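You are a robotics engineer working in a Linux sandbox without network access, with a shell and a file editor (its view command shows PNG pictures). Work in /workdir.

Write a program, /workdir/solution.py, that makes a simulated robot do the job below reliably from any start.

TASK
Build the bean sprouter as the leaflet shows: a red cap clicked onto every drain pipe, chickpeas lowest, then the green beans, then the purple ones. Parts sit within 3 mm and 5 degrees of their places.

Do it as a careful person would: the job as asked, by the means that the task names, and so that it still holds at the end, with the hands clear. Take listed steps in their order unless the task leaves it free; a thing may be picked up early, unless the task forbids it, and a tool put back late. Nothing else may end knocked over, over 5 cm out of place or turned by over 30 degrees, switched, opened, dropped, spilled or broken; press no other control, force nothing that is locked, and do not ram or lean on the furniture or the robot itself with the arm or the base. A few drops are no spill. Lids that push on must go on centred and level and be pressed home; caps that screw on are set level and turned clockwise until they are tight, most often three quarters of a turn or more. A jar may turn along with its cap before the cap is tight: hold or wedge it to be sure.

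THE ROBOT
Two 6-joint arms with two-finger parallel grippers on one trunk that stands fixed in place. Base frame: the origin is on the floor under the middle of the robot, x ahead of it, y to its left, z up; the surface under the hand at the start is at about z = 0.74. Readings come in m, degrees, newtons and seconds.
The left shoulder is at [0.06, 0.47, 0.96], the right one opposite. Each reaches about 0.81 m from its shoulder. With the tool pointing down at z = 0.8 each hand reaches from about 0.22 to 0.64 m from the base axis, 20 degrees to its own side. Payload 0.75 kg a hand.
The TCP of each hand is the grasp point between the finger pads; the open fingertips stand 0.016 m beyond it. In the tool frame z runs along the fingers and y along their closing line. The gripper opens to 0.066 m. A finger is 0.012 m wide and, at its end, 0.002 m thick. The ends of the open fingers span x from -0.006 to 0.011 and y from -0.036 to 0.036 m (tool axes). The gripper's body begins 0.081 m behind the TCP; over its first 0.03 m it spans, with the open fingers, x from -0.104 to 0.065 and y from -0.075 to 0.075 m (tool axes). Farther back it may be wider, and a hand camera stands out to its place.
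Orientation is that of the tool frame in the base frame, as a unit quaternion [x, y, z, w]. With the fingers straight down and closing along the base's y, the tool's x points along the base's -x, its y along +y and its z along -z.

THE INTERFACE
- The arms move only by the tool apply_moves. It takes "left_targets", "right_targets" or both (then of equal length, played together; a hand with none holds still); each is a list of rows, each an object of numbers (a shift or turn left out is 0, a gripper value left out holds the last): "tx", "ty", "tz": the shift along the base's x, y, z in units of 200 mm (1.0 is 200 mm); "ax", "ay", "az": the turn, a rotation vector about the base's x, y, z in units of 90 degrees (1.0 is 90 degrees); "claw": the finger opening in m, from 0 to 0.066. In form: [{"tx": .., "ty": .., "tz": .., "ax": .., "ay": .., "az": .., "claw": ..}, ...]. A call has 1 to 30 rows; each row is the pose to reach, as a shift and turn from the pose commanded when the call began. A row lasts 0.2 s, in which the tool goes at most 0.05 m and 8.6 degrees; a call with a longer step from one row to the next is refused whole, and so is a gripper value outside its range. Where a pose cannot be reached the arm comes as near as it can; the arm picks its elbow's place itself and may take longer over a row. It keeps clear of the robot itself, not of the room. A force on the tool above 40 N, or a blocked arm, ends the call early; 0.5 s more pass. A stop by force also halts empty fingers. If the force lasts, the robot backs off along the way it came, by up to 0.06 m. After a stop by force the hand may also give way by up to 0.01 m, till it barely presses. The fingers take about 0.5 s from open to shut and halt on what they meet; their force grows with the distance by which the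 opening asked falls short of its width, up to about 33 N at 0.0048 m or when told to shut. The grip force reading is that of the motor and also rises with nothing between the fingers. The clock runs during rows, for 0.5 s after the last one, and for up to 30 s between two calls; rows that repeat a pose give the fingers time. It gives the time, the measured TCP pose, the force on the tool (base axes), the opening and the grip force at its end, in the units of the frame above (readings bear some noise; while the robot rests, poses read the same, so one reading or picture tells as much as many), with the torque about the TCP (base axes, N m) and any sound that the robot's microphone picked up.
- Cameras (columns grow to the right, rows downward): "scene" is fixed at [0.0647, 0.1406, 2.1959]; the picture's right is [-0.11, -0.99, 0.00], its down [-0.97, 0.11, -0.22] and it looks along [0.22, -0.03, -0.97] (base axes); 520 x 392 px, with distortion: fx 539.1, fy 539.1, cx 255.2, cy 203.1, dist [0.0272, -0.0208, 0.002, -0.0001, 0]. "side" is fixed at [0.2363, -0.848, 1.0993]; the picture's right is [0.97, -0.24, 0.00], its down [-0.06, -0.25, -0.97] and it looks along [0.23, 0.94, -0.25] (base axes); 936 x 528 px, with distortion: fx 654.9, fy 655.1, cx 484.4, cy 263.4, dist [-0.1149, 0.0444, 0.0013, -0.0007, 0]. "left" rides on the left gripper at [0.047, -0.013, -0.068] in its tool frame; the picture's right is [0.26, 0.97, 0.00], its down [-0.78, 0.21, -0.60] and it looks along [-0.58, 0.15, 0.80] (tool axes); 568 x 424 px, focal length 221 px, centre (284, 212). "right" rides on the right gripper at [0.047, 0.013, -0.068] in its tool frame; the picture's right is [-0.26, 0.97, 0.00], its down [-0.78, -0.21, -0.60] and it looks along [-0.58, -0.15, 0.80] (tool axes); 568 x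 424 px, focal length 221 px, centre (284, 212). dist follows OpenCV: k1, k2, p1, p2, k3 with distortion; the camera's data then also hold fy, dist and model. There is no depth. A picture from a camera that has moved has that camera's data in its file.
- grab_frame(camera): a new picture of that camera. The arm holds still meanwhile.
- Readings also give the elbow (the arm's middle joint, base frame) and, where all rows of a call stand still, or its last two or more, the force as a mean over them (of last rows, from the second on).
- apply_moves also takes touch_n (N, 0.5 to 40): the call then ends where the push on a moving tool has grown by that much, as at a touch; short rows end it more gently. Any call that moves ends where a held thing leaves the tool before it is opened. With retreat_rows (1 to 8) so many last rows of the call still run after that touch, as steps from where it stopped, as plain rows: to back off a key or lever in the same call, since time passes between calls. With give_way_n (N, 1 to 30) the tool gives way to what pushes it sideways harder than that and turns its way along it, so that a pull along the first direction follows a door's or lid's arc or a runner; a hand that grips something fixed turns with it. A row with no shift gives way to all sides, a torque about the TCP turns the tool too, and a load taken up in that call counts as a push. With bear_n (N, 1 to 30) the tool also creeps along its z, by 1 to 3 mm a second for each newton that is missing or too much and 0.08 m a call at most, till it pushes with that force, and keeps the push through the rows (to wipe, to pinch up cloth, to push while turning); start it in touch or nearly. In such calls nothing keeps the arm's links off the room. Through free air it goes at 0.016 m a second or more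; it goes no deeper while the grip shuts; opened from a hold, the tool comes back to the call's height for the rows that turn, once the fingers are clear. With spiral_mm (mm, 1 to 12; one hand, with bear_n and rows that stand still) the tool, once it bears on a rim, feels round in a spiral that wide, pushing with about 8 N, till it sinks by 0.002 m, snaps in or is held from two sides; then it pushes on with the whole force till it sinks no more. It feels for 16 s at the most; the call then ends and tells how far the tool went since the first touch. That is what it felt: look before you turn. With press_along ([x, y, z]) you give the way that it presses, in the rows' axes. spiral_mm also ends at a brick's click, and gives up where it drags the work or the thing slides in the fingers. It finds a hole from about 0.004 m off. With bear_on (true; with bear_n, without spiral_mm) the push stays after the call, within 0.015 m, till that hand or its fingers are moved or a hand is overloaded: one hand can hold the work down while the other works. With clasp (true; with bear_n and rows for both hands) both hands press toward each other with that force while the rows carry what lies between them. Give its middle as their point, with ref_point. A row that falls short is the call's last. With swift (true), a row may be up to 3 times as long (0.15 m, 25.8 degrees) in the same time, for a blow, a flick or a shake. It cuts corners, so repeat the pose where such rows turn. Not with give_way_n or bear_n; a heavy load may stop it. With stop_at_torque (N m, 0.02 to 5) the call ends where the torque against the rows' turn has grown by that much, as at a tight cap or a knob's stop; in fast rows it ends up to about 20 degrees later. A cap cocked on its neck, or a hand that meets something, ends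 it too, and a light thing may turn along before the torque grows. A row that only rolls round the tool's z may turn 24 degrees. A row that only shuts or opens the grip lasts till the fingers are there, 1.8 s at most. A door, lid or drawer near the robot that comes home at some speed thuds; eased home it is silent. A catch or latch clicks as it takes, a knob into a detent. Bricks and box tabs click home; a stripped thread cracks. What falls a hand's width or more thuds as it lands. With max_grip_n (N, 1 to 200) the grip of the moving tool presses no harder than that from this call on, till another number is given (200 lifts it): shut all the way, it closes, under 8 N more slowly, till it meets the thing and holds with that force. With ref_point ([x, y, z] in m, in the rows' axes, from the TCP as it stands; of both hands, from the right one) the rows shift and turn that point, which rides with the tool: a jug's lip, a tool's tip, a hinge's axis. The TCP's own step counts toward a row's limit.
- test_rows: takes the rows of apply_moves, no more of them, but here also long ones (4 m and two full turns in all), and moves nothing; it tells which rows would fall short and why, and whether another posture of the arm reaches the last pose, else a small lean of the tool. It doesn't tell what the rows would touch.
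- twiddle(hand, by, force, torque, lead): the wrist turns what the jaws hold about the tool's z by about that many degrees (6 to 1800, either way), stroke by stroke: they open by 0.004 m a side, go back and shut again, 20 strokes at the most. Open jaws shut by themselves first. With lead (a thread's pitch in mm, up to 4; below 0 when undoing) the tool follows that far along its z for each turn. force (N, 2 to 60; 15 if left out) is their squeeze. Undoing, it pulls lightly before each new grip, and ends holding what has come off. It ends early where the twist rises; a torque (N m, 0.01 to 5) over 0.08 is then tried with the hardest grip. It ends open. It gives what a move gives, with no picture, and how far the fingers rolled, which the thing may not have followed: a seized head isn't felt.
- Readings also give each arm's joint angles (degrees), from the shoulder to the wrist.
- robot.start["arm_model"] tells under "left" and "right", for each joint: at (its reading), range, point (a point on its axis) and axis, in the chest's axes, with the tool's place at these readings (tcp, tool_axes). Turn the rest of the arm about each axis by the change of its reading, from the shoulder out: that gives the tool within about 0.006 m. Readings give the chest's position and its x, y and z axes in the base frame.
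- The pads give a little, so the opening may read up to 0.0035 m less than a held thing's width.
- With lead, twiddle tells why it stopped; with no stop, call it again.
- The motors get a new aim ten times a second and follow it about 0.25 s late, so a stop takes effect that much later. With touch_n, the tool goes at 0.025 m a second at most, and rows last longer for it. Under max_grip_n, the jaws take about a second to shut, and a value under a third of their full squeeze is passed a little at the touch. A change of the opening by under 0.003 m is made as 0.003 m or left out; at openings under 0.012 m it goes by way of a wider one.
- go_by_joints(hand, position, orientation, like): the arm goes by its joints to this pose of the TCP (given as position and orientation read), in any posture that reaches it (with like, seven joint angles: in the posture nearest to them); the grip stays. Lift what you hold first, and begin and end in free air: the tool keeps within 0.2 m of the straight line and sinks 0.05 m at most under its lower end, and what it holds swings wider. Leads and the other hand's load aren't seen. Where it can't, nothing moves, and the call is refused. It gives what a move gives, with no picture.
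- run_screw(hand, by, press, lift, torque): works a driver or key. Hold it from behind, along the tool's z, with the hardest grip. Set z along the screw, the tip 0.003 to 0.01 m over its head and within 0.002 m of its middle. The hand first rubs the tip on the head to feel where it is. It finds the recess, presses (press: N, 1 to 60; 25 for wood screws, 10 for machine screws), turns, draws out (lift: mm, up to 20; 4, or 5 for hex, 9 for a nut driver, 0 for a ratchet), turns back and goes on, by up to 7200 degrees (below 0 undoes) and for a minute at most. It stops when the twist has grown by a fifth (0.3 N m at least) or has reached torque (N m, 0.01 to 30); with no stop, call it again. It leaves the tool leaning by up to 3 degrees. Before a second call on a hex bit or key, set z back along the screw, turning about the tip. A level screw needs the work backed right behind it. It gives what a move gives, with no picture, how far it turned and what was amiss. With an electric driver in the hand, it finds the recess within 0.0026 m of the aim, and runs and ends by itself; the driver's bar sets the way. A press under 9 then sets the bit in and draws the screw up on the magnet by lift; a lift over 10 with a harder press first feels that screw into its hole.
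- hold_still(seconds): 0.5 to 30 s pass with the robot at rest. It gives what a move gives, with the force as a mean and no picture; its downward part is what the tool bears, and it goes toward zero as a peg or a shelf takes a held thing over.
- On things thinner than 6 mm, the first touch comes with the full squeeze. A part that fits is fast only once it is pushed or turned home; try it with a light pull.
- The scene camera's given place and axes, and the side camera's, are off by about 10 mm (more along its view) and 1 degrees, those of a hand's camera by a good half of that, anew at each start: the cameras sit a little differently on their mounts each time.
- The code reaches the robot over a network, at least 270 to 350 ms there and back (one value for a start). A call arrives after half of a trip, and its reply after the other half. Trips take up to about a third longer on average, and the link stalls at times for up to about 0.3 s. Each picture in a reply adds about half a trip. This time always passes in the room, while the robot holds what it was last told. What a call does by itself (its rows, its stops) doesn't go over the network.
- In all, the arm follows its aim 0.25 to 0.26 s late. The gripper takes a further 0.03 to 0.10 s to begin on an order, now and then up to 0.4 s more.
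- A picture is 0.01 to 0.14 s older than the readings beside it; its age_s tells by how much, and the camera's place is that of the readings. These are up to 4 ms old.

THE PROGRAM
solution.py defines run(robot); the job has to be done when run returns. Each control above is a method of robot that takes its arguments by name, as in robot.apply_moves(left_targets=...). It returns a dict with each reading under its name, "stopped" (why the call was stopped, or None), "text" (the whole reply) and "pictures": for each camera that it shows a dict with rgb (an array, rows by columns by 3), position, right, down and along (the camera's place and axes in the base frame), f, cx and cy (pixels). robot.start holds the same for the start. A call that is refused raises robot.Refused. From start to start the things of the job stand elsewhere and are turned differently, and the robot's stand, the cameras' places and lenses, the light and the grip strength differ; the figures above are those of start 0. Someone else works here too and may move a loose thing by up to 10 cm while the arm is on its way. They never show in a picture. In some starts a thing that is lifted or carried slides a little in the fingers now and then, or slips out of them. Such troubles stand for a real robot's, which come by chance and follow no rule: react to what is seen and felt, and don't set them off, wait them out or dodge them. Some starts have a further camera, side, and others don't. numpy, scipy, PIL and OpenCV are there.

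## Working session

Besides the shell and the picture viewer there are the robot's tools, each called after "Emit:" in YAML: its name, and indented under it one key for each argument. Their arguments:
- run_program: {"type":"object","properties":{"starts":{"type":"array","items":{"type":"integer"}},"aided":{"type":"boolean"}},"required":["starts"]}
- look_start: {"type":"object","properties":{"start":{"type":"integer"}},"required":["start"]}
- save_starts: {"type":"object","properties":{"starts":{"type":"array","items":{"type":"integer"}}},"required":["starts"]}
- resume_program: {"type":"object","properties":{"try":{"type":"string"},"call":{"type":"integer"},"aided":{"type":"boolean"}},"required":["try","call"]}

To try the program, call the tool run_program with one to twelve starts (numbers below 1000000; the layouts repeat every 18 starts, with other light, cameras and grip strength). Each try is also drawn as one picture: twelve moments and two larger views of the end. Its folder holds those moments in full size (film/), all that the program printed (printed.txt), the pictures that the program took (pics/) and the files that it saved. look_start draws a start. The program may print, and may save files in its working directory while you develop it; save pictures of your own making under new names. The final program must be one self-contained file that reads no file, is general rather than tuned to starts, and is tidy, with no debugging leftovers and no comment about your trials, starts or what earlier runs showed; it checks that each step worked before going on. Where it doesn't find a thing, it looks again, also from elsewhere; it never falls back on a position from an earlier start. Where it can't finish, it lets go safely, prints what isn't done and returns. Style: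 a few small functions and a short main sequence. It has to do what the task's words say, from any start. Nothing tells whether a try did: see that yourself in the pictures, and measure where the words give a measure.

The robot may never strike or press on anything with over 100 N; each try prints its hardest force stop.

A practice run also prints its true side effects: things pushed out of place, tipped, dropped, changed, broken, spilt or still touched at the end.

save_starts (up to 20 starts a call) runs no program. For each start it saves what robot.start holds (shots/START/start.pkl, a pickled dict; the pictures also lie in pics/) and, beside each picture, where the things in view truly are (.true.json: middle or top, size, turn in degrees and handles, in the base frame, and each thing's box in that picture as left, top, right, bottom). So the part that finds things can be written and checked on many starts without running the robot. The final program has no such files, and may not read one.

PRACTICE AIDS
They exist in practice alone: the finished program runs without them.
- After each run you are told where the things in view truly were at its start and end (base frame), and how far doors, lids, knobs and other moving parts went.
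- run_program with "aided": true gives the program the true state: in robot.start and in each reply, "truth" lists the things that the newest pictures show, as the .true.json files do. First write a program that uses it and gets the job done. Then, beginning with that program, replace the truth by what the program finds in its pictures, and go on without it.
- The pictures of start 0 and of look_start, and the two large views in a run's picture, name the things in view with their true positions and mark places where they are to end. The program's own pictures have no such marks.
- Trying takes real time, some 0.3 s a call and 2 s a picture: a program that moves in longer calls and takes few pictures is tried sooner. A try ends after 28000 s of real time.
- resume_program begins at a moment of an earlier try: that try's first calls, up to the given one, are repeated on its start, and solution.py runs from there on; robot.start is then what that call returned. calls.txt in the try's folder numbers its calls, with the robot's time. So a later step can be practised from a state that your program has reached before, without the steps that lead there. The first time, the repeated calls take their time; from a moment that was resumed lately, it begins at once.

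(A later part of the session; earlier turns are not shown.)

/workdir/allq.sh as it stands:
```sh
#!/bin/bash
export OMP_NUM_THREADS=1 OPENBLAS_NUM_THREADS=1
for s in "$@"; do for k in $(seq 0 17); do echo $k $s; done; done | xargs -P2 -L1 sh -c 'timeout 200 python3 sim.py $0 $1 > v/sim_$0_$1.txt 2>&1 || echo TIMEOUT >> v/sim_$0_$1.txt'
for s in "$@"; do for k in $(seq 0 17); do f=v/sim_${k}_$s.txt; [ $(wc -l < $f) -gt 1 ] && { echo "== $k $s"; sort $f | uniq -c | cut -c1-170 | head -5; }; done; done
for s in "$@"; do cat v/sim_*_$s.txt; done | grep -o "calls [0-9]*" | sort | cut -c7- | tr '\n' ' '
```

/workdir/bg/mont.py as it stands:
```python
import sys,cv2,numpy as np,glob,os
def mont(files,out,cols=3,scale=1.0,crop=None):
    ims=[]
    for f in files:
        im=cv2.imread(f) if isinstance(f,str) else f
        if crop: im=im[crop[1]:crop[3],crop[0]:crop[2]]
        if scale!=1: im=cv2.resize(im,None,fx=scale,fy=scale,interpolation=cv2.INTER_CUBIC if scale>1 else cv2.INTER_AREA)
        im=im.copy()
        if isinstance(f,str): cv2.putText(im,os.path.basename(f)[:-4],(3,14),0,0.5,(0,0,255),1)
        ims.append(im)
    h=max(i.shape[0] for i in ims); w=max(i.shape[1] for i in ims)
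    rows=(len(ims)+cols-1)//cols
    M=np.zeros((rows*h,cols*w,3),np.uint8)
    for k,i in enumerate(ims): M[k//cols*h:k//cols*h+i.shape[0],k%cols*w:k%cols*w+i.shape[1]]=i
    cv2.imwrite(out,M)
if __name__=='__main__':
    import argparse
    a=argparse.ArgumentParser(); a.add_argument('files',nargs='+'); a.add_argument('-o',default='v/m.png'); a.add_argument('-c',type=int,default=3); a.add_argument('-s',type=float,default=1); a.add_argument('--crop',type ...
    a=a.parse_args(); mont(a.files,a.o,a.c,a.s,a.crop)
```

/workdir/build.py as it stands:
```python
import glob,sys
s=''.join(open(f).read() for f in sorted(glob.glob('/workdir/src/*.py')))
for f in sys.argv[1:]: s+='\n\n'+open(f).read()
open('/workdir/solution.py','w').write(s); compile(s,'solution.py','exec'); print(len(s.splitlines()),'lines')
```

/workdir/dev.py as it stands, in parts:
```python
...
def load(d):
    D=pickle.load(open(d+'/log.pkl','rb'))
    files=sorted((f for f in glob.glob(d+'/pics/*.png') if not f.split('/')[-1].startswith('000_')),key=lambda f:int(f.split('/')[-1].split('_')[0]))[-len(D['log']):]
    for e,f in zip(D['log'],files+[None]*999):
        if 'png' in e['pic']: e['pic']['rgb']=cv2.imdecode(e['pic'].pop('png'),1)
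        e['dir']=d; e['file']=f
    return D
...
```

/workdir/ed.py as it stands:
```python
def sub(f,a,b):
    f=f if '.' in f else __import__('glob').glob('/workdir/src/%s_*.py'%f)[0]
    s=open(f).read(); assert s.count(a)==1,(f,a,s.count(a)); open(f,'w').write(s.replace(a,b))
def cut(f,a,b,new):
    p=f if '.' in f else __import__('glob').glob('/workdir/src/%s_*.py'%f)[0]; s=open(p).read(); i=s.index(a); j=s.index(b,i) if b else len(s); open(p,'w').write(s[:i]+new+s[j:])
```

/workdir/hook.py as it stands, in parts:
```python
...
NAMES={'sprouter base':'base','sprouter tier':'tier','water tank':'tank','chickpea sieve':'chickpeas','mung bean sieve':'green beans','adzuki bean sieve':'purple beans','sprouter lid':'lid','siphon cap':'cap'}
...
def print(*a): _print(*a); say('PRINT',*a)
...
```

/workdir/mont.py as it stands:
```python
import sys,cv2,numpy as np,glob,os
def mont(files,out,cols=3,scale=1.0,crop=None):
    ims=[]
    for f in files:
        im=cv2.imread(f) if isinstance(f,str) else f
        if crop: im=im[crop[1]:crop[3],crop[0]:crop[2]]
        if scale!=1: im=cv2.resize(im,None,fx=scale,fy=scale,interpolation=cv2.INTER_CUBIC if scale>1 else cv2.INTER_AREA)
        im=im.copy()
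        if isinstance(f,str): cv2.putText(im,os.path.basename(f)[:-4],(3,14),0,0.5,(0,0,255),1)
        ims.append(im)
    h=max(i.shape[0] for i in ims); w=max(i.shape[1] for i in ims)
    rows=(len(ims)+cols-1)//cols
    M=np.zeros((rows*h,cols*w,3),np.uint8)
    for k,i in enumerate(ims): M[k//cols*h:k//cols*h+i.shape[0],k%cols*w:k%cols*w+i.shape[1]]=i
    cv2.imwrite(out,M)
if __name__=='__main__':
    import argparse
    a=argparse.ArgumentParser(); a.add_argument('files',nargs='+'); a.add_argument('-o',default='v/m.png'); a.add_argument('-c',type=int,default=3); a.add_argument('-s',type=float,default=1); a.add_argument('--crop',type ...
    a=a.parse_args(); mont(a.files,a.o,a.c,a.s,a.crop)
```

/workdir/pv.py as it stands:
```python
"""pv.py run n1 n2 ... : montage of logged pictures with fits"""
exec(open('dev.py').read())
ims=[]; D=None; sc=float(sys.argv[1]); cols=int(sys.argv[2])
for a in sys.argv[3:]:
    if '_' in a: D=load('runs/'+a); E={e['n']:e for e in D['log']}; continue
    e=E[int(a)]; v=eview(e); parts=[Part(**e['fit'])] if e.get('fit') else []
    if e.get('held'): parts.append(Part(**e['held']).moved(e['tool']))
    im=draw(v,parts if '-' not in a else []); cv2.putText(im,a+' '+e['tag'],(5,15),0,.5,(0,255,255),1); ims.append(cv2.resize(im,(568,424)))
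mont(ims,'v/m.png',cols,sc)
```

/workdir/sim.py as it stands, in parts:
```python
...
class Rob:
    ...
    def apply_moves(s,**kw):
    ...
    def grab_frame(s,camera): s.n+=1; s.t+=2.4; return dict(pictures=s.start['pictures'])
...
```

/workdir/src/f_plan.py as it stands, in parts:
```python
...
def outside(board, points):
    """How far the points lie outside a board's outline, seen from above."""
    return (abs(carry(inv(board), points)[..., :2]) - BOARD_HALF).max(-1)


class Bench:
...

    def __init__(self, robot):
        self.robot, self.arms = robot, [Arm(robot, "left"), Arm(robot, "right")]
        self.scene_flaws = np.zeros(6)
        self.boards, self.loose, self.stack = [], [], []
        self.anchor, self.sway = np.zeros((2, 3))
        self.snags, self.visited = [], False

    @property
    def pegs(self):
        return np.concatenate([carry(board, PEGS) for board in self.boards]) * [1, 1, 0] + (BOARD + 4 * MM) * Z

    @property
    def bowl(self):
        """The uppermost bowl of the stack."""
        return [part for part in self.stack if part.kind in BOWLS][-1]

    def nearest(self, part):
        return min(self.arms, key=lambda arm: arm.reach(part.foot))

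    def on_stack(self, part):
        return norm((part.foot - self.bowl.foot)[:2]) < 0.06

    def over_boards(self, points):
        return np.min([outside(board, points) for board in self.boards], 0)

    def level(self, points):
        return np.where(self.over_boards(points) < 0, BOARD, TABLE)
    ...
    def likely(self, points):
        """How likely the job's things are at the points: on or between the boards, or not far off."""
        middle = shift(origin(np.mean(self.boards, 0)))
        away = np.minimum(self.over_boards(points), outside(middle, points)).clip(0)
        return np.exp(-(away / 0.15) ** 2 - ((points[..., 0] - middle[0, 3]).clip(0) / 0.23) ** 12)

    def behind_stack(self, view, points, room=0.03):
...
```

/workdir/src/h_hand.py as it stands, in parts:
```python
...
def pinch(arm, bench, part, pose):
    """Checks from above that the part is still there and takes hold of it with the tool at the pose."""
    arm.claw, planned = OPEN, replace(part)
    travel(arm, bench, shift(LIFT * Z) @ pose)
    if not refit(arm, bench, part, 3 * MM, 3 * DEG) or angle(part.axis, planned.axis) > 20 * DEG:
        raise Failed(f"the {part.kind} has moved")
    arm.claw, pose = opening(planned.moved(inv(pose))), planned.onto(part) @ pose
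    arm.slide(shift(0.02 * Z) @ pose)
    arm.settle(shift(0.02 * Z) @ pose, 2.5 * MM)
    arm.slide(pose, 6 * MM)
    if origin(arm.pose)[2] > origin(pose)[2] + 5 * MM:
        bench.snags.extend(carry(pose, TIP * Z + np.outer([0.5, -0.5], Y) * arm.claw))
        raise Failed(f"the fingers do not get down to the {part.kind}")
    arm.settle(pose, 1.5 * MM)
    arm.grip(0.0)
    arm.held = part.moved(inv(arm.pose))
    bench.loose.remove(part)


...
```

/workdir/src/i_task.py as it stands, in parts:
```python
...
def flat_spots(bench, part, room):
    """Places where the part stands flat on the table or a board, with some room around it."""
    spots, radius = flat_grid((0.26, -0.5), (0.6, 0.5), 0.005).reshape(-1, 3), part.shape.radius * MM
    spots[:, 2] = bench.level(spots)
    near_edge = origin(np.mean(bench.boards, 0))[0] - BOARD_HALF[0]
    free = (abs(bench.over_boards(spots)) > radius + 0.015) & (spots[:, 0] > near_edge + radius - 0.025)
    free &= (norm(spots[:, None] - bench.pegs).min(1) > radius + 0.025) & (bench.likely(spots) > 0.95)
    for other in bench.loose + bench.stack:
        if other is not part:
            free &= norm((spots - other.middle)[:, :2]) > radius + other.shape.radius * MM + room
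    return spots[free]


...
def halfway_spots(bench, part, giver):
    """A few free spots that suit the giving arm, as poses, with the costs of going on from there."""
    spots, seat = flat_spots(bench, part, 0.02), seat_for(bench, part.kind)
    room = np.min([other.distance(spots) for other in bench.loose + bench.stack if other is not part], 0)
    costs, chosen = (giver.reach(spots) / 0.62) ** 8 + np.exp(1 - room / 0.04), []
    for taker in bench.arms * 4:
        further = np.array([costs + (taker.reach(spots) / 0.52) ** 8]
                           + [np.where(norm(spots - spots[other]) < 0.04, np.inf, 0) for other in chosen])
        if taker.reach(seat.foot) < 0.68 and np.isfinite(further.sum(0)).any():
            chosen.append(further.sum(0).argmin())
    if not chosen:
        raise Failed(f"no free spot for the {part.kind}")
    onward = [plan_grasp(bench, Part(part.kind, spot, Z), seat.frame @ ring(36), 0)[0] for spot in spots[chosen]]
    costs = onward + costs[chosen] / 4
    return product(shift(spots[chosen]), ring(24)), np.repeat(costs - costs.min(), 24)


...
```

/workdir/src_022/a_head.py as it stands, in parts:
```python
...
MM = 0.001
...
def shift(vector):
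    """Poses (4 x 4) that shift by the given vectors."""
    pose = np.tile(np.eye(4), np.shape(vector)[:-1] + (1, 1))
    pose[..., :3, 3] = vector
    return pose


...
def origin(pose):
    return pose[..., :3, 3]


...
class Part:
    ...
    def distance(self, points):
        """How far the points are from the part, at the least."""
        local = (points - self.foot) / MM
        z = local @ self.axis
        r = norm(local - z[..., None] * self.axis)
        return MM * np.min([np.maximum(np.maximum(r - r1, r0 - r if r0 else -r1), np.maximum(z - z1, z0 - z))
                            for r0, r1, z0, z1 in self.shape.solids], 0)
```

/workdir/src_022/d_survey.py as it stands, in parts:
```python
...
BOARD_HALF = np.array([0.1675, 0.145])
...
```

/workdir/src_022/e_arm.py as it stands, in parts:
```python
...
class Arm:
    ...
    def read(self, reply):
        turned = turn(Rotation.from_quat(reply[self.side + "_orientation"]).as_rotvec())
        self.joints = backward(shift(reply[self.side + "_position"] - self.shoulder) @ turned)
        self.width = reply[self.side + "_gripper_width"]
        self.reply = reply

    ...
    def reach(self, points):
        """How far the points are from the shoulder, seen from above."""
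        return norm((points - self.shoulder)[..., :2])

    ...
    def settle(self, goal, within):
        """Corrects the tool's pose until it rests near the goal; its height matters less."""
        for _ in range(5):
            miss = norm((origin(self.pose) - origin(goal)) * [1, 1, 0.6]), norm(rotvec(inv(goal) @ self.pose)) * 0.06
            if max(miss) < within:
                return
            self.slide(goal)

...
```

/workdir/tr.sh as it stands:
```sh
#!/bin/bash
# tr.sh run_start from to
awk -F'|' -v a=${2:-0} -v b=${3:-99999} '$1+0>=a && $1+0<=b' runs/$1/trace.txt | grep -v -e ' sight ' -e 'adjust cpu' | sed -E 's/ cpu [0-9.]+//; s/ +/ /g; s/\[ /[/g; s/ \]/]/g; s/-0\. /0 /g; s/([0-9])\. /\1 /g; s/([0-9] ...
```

```bash
cd /workdir; rm -rf src_025; cp -r src src_025; n=$(grep -n 'held thing left' runs/025_start99/trace.txt | head -1 | cut -d: -f2 | cut -d'|' -f1); echo $n; ./tr.sh 025_start99 $((n-32)) $((n+8)) 170; cat > t54.py <<'E'
exec(open('dev.py').read())
D=load('runs/'+sys.argv[1]); a,b=int(sys.argv[2]),int(sys.argv[3])
for c in D['calls']:
    if a<=c['n']<=b:
        r=c['r']; s='left' if 'left_targets' in c['kw'] or c['kw'].get('hand')=='left' else 'right'
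        print(c['n'],s[0],c['stack'][-6:-3],len(c['kw'].get(s+'_targets',[])),np.round(np.array(r[s+'_position'])*1000),r[s+'_gripper_width'],r[s+'_gripper_force'],r.get('heard'))
E
python3 t54.py 025_start99 $((n-6)) $((n+2))
```

```text
452
420 refit left True tier [319 -21 877] lean 0.2 q 0.59 err [5.1 0 0.4] tilt 0 moved [0.8 -0.6 0.4] TRUE rel [0 0 0] tilt 0
420 stack moved [0.8 -0.7 0]
420 sway [0.7 0.3] true [1 1]
422 refit left True tank [396 136 775] lean 0.3 q 0.70 err [9.5 -0.5 1] tilt 0 moved [-0.1 0.1 0.2] 
423 settle 0 [0.1 1.1 1.7] [-0.1 -0.1 -0.2]
425 settle 1 [-0.6 -0.4 -0.7] [-0.1 0 0.1]
426 grip 0.00 1.50
428 held tank [392 137 835] lean 0.9 q 0.60 err [8.9 -1.1 0.4] tilt 1 shift [2.8 0 0.5] [0.4 -0.5 0] w 1.50
431 held tank [320 -21 956] lean 0.2 q 0.63 err [6.9 0.2 0.8] tilt 0 shift [0 0 0.1] [0 0 0] w 1.50
431 line tilt 0 True tier [319 -21 877] lean 0.0 q 0.00 err [5.1 -0.1 0] tilt 0 moved [0 0 0] TRUE rel [-1 0 78] tilt 0 est [0.8 0.4 78.8]
432 settle 1 [-0.2 0.6 -0.5] [0.2 -0.1 -0]
434 down [-0.4 -0.3 1.8] [-0.1 0 -0] F [1.4, -1.6, -1.0]
435 grip 16.20 16.30
436 release (([318.7, -21.4, 893.9]), ([-0.4, -0.3, 38.9]), 'F', [1.4, -1.6, -1.0])
438 refit left True tank [318 -22 916] lean 0.1 q 0.75 err [5.6 0 0.6] tilt 0 moved [-1.1 -0.5 -0.3] TRUE rel [-1 0 38] tilt 0
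438 DONE tank real 2368
438 STEP cap
443 refit left True cap [465 226 761] lean 89.9 q 0.99 err [9.6 -2 0.3] tilt 89 moved [-1.5 -10.9 9.3] 
443 plan cap 1.42 left tilt 28
443 plan cap 7.00 None None
445 refit left True cap [465 227 761] lean 90.0 q 0.99 err [9.8 -1.4 0.1] tilt 89 moved [0.2 0.6 -0.2] 
446 settle 0 [-0.4 0.5 0.8] [0.1 -0.2 0.1]
447 settle 0 [-0.5 -0.6 2] [-0.1 0.2 0.2]
448 grip 0.00 16.60
450 held cap [465 227 819] lean 98.2 q 0.71 err [10.7 -1.5 0.3] tilt 89 shift [-0.6 -0.4 -0.2] [-3.3 2.7 7.6] w 16.60
452 !! apply_moves stopped in row 11 (left hand): the held thing left the tool; the commanded pose is now the measured one []
452 PRINT cap: the left arm was stopped: stopped in row 11 (left hand): the held thing left the tool; the commanded pose is now the measured one
453 !! apply_moves None ['heard: thud']
453 grip 12.00 11.80
460 refit left False cap [199 152 752] lean 0.0 q 0.77 moved [0 0 0] 
446 l ['pick', 'pinch', 'slide'] 7 [456. 234. 798.] 0.0296 0.0 None
447 l ['pick', 'pinch', 'slide'] 7 [457. 233. 779.] 0.0296 0.0 None
448 l ['relay', 'pick', 'pinch'] 4 [457. 233. 779.] 0.0166 33.3 None
449 l ['relay', 'pick', 'slide'] 9 [456. 234. 836.] 0.0166 32.9 None
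451 l ['hover', 'travel', 'swing_over'] 13 [314. 287. 870.] 0.0166 33.0 None
452 l ['hover', 'travel', 'swing_over'] 12 [296. 325. 847.] 0.0 25.7 None
453 l ['run', 'add', 'let_go'] 4 [296. 325. 846.] 0.0118 0.1 thud
454 l ['add', 'let_go', 'slide'] 7 [296. 322. 888.] 0.0118 0.1 None
```

```bash
cd /workdir && grep -l 'held thing left' runs/*/trace.txt | while read f; do echo $f; grep 'held thing left' $f | grep -v PRINT | cut -c1-120; done; grep -c . runs/02[25]_*/trace.txt | wc -l
```

```text
runs/017_start10/trace.txt
1301|2492   !! apply_moves stopped in row 6 (right hand): the held thing left the tool; the commanded pose is now the me
runs/019_start56/trace.txt
250|614   !! apply_moves stopped in row 5 (left hand): the held thing left the tool; the commanded pose is now the measu
runs/025_start99/trace.txt
452|1182   !! apply_moves stopped in row 11 (left hand): the held thing left the tool; the commanded pose is now the mea
22
```

```bash
cd /workdir && cat > t55.py <<'E'
exec(open('dev.py').read())
for d,n in(('017_start10',1301),('019_start56',250),('025_start99',452)):
    D=load('runs/'+d); print(d)
    for c in D['calls']:
        if n-5<=c['n']<=n+1:
            r=c['r']; s='left' if 'left_targets' in c['kw'] or c['kw'].get('hand')=='left' else 'right'
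            print('  ',c['n'],r['t'],c['stack'][-7:-3],len(c['kw'].get(s+'_targets',[])),np.round(np.array(r[s+'_position'])*1000),r[s+'_gripper_width'],r.get('heard'))
    a=[e for e in D['log'] if e['n']<n][-1]; b=[e for e in D['log'] if e['n']>n][0]; k=a['held']['kind']
    f=lambda e:[(np.round(np.array(t['centre'])*1000).tolist(),t.get('tilt')) for t in e['truth'] if NAMES.get(t['name'])==k]
    print(k,f(a),'\n  ->',f(b))
E
python3 t55.py; python3 pv.py 0.8 2 025_start99 450 457 2>&1 | tail -1; ls runs/025_start99/pics | grep -e '^45' -e '^46' | grep png | tr '\n' ' '
```

```text
017_start10
   1296 2483.5 ['install', 'pick', 'travel', 'swing_over'] 4 [371. -77. 920.] 0.066 None
   1298 2486.3 ['add', 'install', 'pick', 'slide'] 7 [371. -78. 882.] 0.044 None
   1299 2488.6 ['add', 'install', 'pick', 'slide'] 7 [372. -77. 859.] 0.044 None
   1300 2490.4 ['run', 'add', 'install', 'pick'] 4 [373. -78. 859.] 0.0273 None
   1301 2492.2 ['add', 'install', 'pick', 'slide'] 9 [372. -80. 909.] 0.0 None
   1302 2493.8 ['run', 'run', 'add', 'let_go'] 4 [372. -80. 909.] 0.0121 None
KeyError: 457
459_right.png 462_scene.png 465_left.png 467_left.png 469_left.png Traceback (most recent call last):
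  File "/workdir/t55.py", line 8, in <module>
    a=[e for e in D['log'] if e['n']<n][-1]; b=[e for e in D['log'] if e['n']>n][0]; k=a['held']['kind']
                                                                                       ~~~~~~~~~^^^^^^^^
TypeError: 'NoneType' object is not subscriptable
```

```bash
cd /workdir && sed -i "s/k=a\['held'\]\['kind'\]/k=(a['held'] or a['fit'])['kind']/" t55.py && python3 t55.py | tail -n +8; ls runs/025_start99/pics | grep -e '^45' | tr '\n' ' '; python3 - <<'E'
import cv2,numpy as np
a=cv2.imread('/workdir/runs/025_start99/pics/462_scene.png'); 
import glob
b=cv2.imread(sorted(glob.glob('/workdir/runs/025_start99/pics/45[0-2]_left.png'))[0])
cv2.imwrite('/workdir/v/m.png',np.hstack([cv2.resize(a,(780,588)),cv2.resize(b,(788,588))]))
E
```

```text
green beans [([375.0, -76.0, 838.0], 7)] 
  -> [([374.0, -78.0, 838.0], 8)]
019_start56
   245 605.3 ['pick', 'pinch', 'travel', 'swing_over'] 16 [375. 500. 850.] 0.0659 None
   247 608.3 ['install', 'pick', 'pinch', 'slide'] 7 [375. 500. 810.] 0.0269 None
   248 610.6 ['install', 'pick', 'pinch', 'slide'] 7 [375. 500. 791.] 0.0269 None
   249 612.4 ['add', 'install', 'pick', 'pinch'] 4 [375. 500. 791.] 0.0016 None
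   250 614.0 ['add', 'install', 'pick', 'slide'] 8 [374. 500. 839.] 0.0 None
   251 615.9 ['run', 'run', 'add', 'let_go'] 4 [375. 500. 839.] 0.0121 None
tier [([601.0, 455.0, 773.0], 13), ([322.0, 42.0, 801.0], 0), ([367.0, 446.0, 774.0], 0)] 
  -> [([601.0, 455.0, 773.0], 13), ([322.0, 42.0, 801.0], 0), ([363.0, 447.0, 774.0], 0)]
025_start99
   447 1170.0 ['relay', 'pick', 'pinch', 'slide'] 7 [457. 233. 779.] 0.0296 None
   448 1171.8 ['install', 'relay', 'pick', 'pinch'] 4 [457. 233. 779.] 0.0166 None
   449 1174.5 ['install', 'relay', 'pick', 'slide'] 9 [456. 234. 836.] 0.0166 None
   451 1179.0 ['set_aside', 'hover', 'travel', 'swing_over'] 13 [314. 287. 870.] 0.0166 None
   452 1181.7 ['set_aside', 'hover', 'travel', 'swing_over'] 12 [296. 325. 847.] 0.0 None
   453 1183.6 ['run', 'run', 'add', 'let_go'] 4 [296. 325. 846.] 0.0118 thud
cap [([313.0, -21.0, 833.0], 0), ([454.0, 228.0, 819.0], 89), ([313.0, -22.0, 871.0], 0), ([312.0, -20.0, 795.0], 0)] 
  -> [([313.0, -21.0, 833.0], 0), ([124.0, 109.0, 55.0], 89), ([313.0, -22.0, 871.0], 0), ([312.0, -20.0, 795.0], 0)]
459_right.json 459_right.png Traceback (most recent call last):
  File "<stdin>", line 4, in <module>
IndexError: list index out of range
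```

View /workdir/v/m.png

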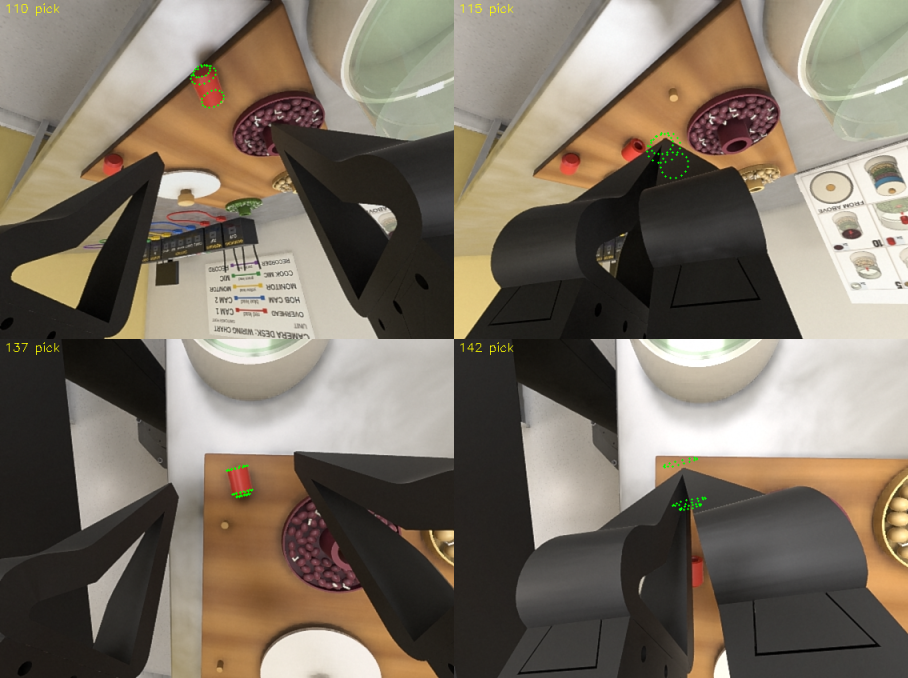

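```bash
cd /workdir && cat > x9.py <<'E'
def run(robot):
    D=pickle.load(open('/workdir/runs/025_start99/log.pkl','rb'))
    caps=lambda:[(np.round(np.array(t['centre'])*1000).astype(int).tolist(),t.get('tilt'),t.get('yaw')) for t in robot.grab_frame(camera='left')['truth'] if t['name']=='siphon cap' and t['centre'][1]>.05]
    for c in D['calls']:
        if 447<c['n']<453:
            r=robot.apply_moves(**c['kw'])
            print(c['n'],r['left_gripper_width'],r['stopped'],caps())
    for k in range(3): r=robot.hold_still(seconds=8); print(r['left_gripper_width'],caps())
E
python3 build.py hook.py x9.py; for d in runs/025_*; do grep -B1 -e 'grip 0.00 1[5-7]' -e 'grip 0.00 2[1-3]' $d/trace.txt | grep settle | sed -E 's/.*settle [0-9] \[ *[-0-9.]+ +[-0-9.]+ +([-0-9.]+) *\].*/\1/'; done | sort -n | tr '\n' ' '
```

```text
1624 lines
-1.6 -1.2 -1.2 -1. -1. -0.9 -0.9 -0.8 -0.8 -0.8 -0.7 -0.7 -0.7 -0.7 -0.6 -0.6 -0.6 -0.6 -0.6 -0.5 -0.5 -0.5 -0.5 -0.4 -0.4 -0.4 -0.4 -0.3 -0.3 -0.3 -0.3 -0.2 -0.2 -0.2 -0.2 -0.2 -0.2 -0.1 -0.1 -0.1 -0.1 -0.1 -0. -0. 0. 0. 0.1 0.1 0.1 0.1 0.1 0.1 0.1 0.2 0.2 0.2 0.2 0.2 0.3 0.3 0.3 0.4 0.4 0.4 0.5 0.5 0.6 0.6 0.6 0.7 0.7 0.7 0.8 0.8 0.8 0.8 0.9 1. 1. 1. 1.6 1.6 1.8 2. 2. 2.7 
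```

Emit:
resume_program:
  try: "025_start99"
  call: 447
  aided: true

```text
start 99: the program ran to its end; ended at 1211 s after 14 calls; force stops 0; side effects: none; picture: runs/026_start99/film.png
truly, at the start (base frame, m): sprouter base middle [0.544, -0.023, 0.762], turned 93.0 degrees; sprouter tier middle [0.531, 0.281, 0.774], turned -90.0 degrees; chickpea sieve middle [0.548, -0.25, 0.766], turned 128.0 degrees; sprouter tier middle [0.531, 0.137, 0.774], turned -90.0 degrees; mung bean sieve middle [0.549, -0.406, 0.766], turned 178.0 degrees; sprouter tier middle [0.372, 0.339, 0.774], turned 19.0 degrees; adzuki bean sieve middle [0.403, -0.221, 0.766], turned -85.0 degrees; water tank middle [0.386, 0.137, 0.774], turned -90.0 degrees; sprouter lid middle [0.415, -0.365, 0.77], turned -85.0 degrees; siphon cap middle [0.296, 0.23, 0.761], turned -105.0 degrees; siphon cap middle [0.45, 0.229, 0.761], turned 83.0 degrees; siphon cap middle [0.3, -0.29, 0.761], turned -38.0 degrees; siphon cap middle [0.291, -0.196, 0.761], turned -137.0 degrees; light bamboo board middle [0.431, 0.209, 0.75], turned -90.0 degrees; dark bamboo board middle [0.453, -0.289, 0.75], turned -85.0 degrees
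truly, at the end (base frame, m): sprouter base middle [0.313, -0.022, 0.762], turned 95.0 degrees; sprouter tier middle [0.313, -0.021, 0.839], turned -136.0 degrees; chickpea sieve middle [0.312, -0.019, 0.797], turned 160.0 degrees; sprouter tier middle [0.312, -0.02, 0.801], turned -120.0 degrees; mung bean sieve middle [0.313, -0.02, 0.835], turned -123.0 degrees; sprouter tier middle [0.313, -0.022, 0.877], turned 23.0 degrees; adzuki bean sieve middle [0.313, -0.022, 0.873], turned -61.0 degrees; water tank middle [0.312, -0.022, 0.915], turned -95.0 degrees; sprouter lid middle [0.415, -0.365, 0.77], turned -85.0 degrees; siphon cap middle [0.313, -0.021, 0.833], turned -179.0 degrees; siphon cap middle [0.313, -0.022, 0.871], turned 89.0 degrees; siphon cap middle [0.312, -0.02, 0.795], turned 92.0 degrees; light bamboo board middle [0.431, 0.209, 0.75], turned -90.0 degrees
448 0.0166 None [([455, 228, 761], 89, -9.0)]
449 0.0166 None [([455, 228, 819], 89, -9.0)]
451 0.0166 None [([304, 282, 849], 41, -51.0)]
452 0.0 stopped in row 11 (left hand): the held thing left the tool; the commanded pose is now the measured one [([-34, 221, 55], 87, -15.0)]
0.0 [([-57, 227, 55], 88, 162.0)]
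0.0 [([-57, 227, 55], 88, 162.0)]
0.0 [([-57, 227, 55], 88, 162.0)]
```

```bash
cd /workdir && ls runs/026_start99/pics | grep png; python3 - <<'E'
import cv2,numpy as np,glob,pickle
f=sorted(glob.glob('/workdir/runs/026_start99/pics/*_left.png'))[:4]
cv2.imwrite('/workdir/v/m.png',np.vstack([np.hstack([cv2.imread(x) for x in f[i:i+2]]) for i in(0,2)]))
D=pickle.load(open('/workdir/runs/025_start99/log.pkl','rb'))
for c in D['calls']:
    if c['n'] in(451,452):
        print(c['n'],c['r']['left_joint angles'],c['r']['left_force'])
        for r in c['kw']['left_targets']: print('   ',np.round([r['tx']*200,r['ty']*200,r['tz']*200,r['ax']*90,r['ay']*90,r['az']*90]))
E
```

```text
504_left.png
506_left.png
508_left.png
510_left.png
513_left.png
515_left.png
517_left.png
451 [39.7, 24.0, 0.0, 101.3, -6.1, 88.1, 128.5] [1.1, -1.0, -0.6]
    [ 1. -1. 20. -0. -1. -0.]
    [ 2. -1. 39. -0. -1. -0.]
    [ 1. -0. 54. -0. -1. -0.]
    [-0.  1. 69.  0. -1. -0.]
    [-23.   0.  58.   5.   3.  -2.]
    [-45.   2.  49.  11.   6.  -3.]
    [-65.   6.  41.  16.   9.  -4.]
    [-83.  12.  35.  22.  12.  -5.]
    [-100.   20.   31.   29.   13.   -5.]
    [-114.   28.   28.   35.   14.   -5.]
    [-127.   38.   27.   42.   15.   -5.]
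    [-138.   47.   29.   49.   14.   -5.]
    [-146.   57.   31.   56.   13.   -4.]
452 [51.4, 32.3, 0.0, 108.0, -28.1, 93.0, 155.8] [0.7, -0.9, 2.7]
    [-7.  9.  4.  7. -2. -1.]
    [-11.  17.  10.  13.  -5.  -2.]
    [-15.  24.  18.  19.  -8.  -3.]
    [-17.  30.  27.  25. -12.  -4.]
    [-18.  34.  36.  31. -17.  -5.]
    [-17.  34.  17.  32. -17.  -5.]
    [-17.  35.  -3.  32. -16.  -6.]
    [-17.  35. -18.  32. -16.  -6.]
    [-17.  35. -32.  33. -16.  -6.]
    [-17.  35. -32.  33. -16.  -6.]
    [-17.  35. -32.  33. -16.  -6.]
    [-15.  33. -26.  32. -17.  -6.]
```

View /workdir/v/m.png

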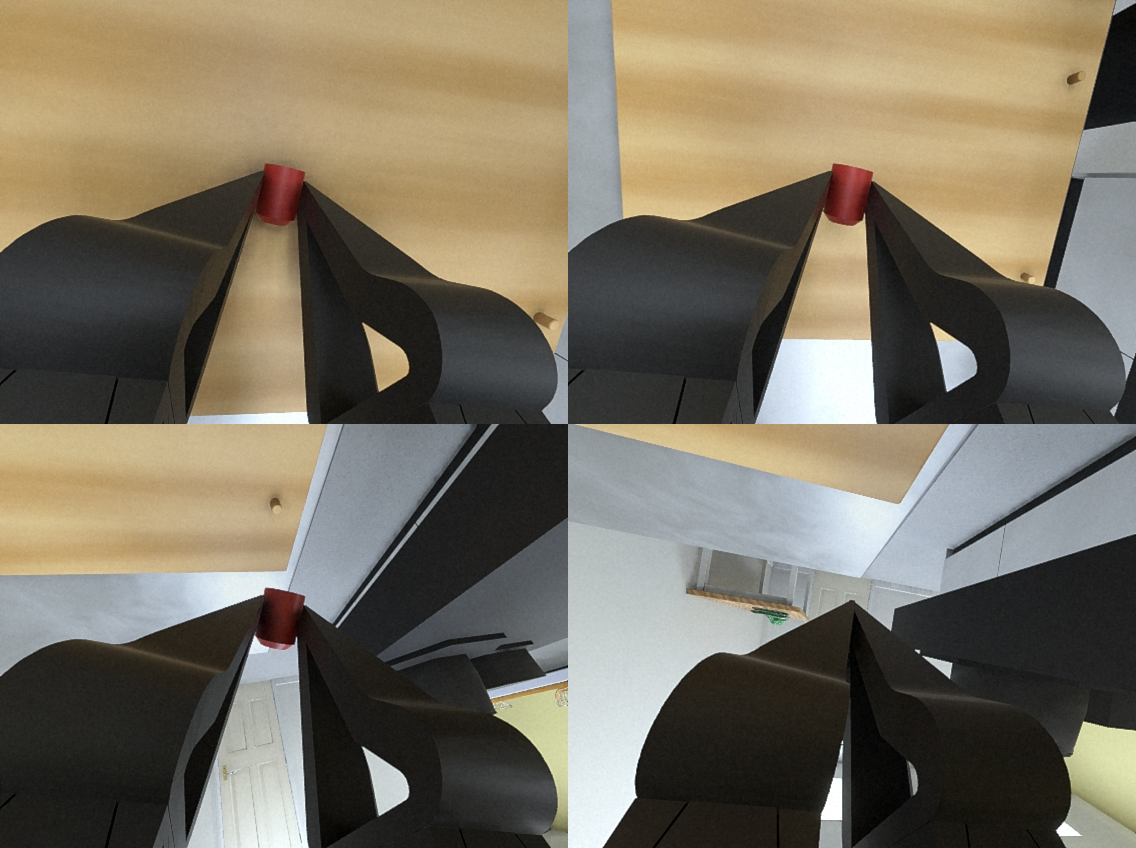

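```bash
cd /workdir && cat > x9.py <<'E'
def run(robot):
    D=pickle.load(open('/workdir/runs/025_start99/log.pkl','rb'))
    caps=lambda:[(np.round(np.array(t['centre'])*1000).astype(int).tolist(),t.get('tilt'),t.get('yaw')) for t in robot.grab_frame(camera='left')['truth'] if t['name']=='siphon cap' and t['centre'][1]>.05]
    r=robot.apply_moves(left_targets=[dict(tz=-.009/.2)]*4); print(r['left_position'])
    for c in D['calls']:
        if 447<c['n']<453:
            r=robot.apply_moves(**c['kw'])
            print(c['n'],r['left_gripper_width'],r['stopped'],r['left_position'],caps() if c['n'] in(448,452) else '')
E
python3 build.py hook.py x9.py
```

```text
1624 lines
```

Emit:
resume_program:
  try: "025_start99"
  call: 447
  aided: true

```text
start 99: the program ran to its end; ended at 1184 s after 7 calls; force stops 0; side effects: sp cap1 is still touched; picture: runs/027_start99/film.png
truly, at the start (base frame, m): sprouter base middle [0.544, -0.023, 0.762], turned 93.0 degrees; sprouter tier middle [0.531, 0.281, 0.774], turned -90.0 degrees; chickpea sieve middle [0.548, -0.25, 0.766], turned 128.0 degrees; sprouter tier middle [0.531, 0.137, 0.774], turned -90.0 degrees; mung bean sieve middle [0.549, -0.406, 0.766], turned 178.0 degrees; sprouter tier middle [0.372, 0.339, 0.774], turned 19.0 degrees; adzuki bean sieve middle [0.403, -0.221, 0.766], turned -85.0 degrees; water tank middle [0.386, 0.137, 0.774], turned -90.0 degrees; sprouter lid middle [0.415, -0.365, 0.77], turned -85.0 degrees; siphon cap middle [0.296, 0.23, 0.761], turned -105.0 degrees; siphon cap middle [0.45, 0.229, 0.761], turned 83.0 degrees; siphon cap middle [0.3, -0.29, 0.761], turned -38.0 degrees; siphon cap middle [0.291, -0.196, 0.761], turned -137.0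 degrees; light bamboo board middle [0.431, 0.209, 0.75], turned -90.0 degrees; dark bamboo board middle [0.453, -0.289, 0.75], turned -85.0 degrees
truly, at the end (base frame, m): sprouter base middle [0.313, -0.022, 0.762], turned 95.0 degrees; sprouter tier middle [0.313, -0.021, 0.839], turned -136.0 degrees; chickpea sieve middle [0.312, -0.019, 0.797], turned 160.0 degrees; sprouter tier middle [0.312, -0.02, 0.801], turned -120.0 degrees; mung bean sieve middle [0.313, -0.02, 0.835], turned -123.0 degrees; sprouter tier middle [0.313, -0.022, 0.877], turned 23.0 degrees; adzuki bean sieve middle [0.313, -0.022, 0.873], turned -61.0 degrees; water tank middle [0.312, -0.022, 0.915], turned -95.0 degrees; sprouter lid middle [0.415, -0.365, 0.77], turned -85.0 degrees; siphon cap middle [0.288, 0.321, 0.817], turned -62.0 degrees; light bamboo board middle [0.431, 0.209, 0.75], turned -90.0 degrees
[0.4585, 0.2319, 0.7766]
448 0.0166 None [0.4596, 0.2313, 0.7762] [([457, 228, 761], 89, -11.0)]
449 0.0166 None [0.4562, 0.2341, 0.8277] 
451 0.0166 None [0.3147, 0.2896, 0.8652] 
452 0.0166 None [0.2971, 0.3241, 0.8385] [([288, 321, 817], 8, -62.0)]
```

```bash
cd /workdir && cat > /tmp/e.py <<'E'
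exec(open('/workdir/ed.py').read())
sub('h','    arm.settle(pose, 1.5 * MM)\n','    arm.settle(shift(-1.5 * MM * Z) @ pose, 1.5 * MM)\n')
sub('f','''    @property
    def bowl(self):''','''    @property
    def middle(self):
        """The point between the boards."""
        return origin(np.mean(self.boards, 0))

    @property
    def front(self):
        """Where the boards begin; the table's edge is not much nearer."""
        return self.middle[0] - BOARD_HALF[0]

    @property
    def bowl(self):''')
sub('f','''        middle = shift(origin(np.mean(self.boards, 0)))
        away = np.minimum(self.over_boards(points), outside(middle, points)).clip(0)
        return np.exp(-(away / 0.15) ** 2 - ((points[..., 0] - middle[0, 3]).clip(0) / 0.23) ** 12)
''','''        away = np.minimum(self.over_boards(points), outside(shift(self.middle), points)).clip(0)
        return np.exp(-(away / 0.15) ** 2 - ((points[..., 0] - self.middle[0]).clip(0) / 0.23) ** 12)
''')
sub('i','''    near_edge = origin(np.mean(bench.boards, 0))[0] - BOARD_HALF[0]
''','')
sub('i','> near_edge + radius','> bench.front + radius')
sub('i','''    room = np.min([other.distance(spots) for other in bench.loose + bench.stack if other is not part], 0)
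    costs, chosen = (giver.reach(spots) / 0.62) ** 8 + np.exp(1 - room / 0.04), []
''','''    room = np.min([other.distance(spots) for other in bench.loose + bench.stack if other is not part], 0)
    costs = (giver.reach(spots) / 0.62) ** 8 + np.exp(1 - room / 0.04) + np.exp((bench.front - spots[:, 0]) / 0.05)
    chosen = []
''')
sub('i','origin(np.mean(bench.boards, 0))','bench.middle')
E
python3 /tmp/e.py && export OMP_NUM_THREADS=1 OPENBLAS_NUM_THREADS=1 && python3 build.py hook.py && time ./allq.sh 1 13
```

```text
1623 lines
351 354 357 364 369 369 369 372 373 373 375 383 383 385 387 387 388 388 388 388 388 390 392 393 395 395 400 402 403 403 411 413 414 417 430 434 
real	8m57.190s
user	16m42.530s
sys	0m45.823s
```

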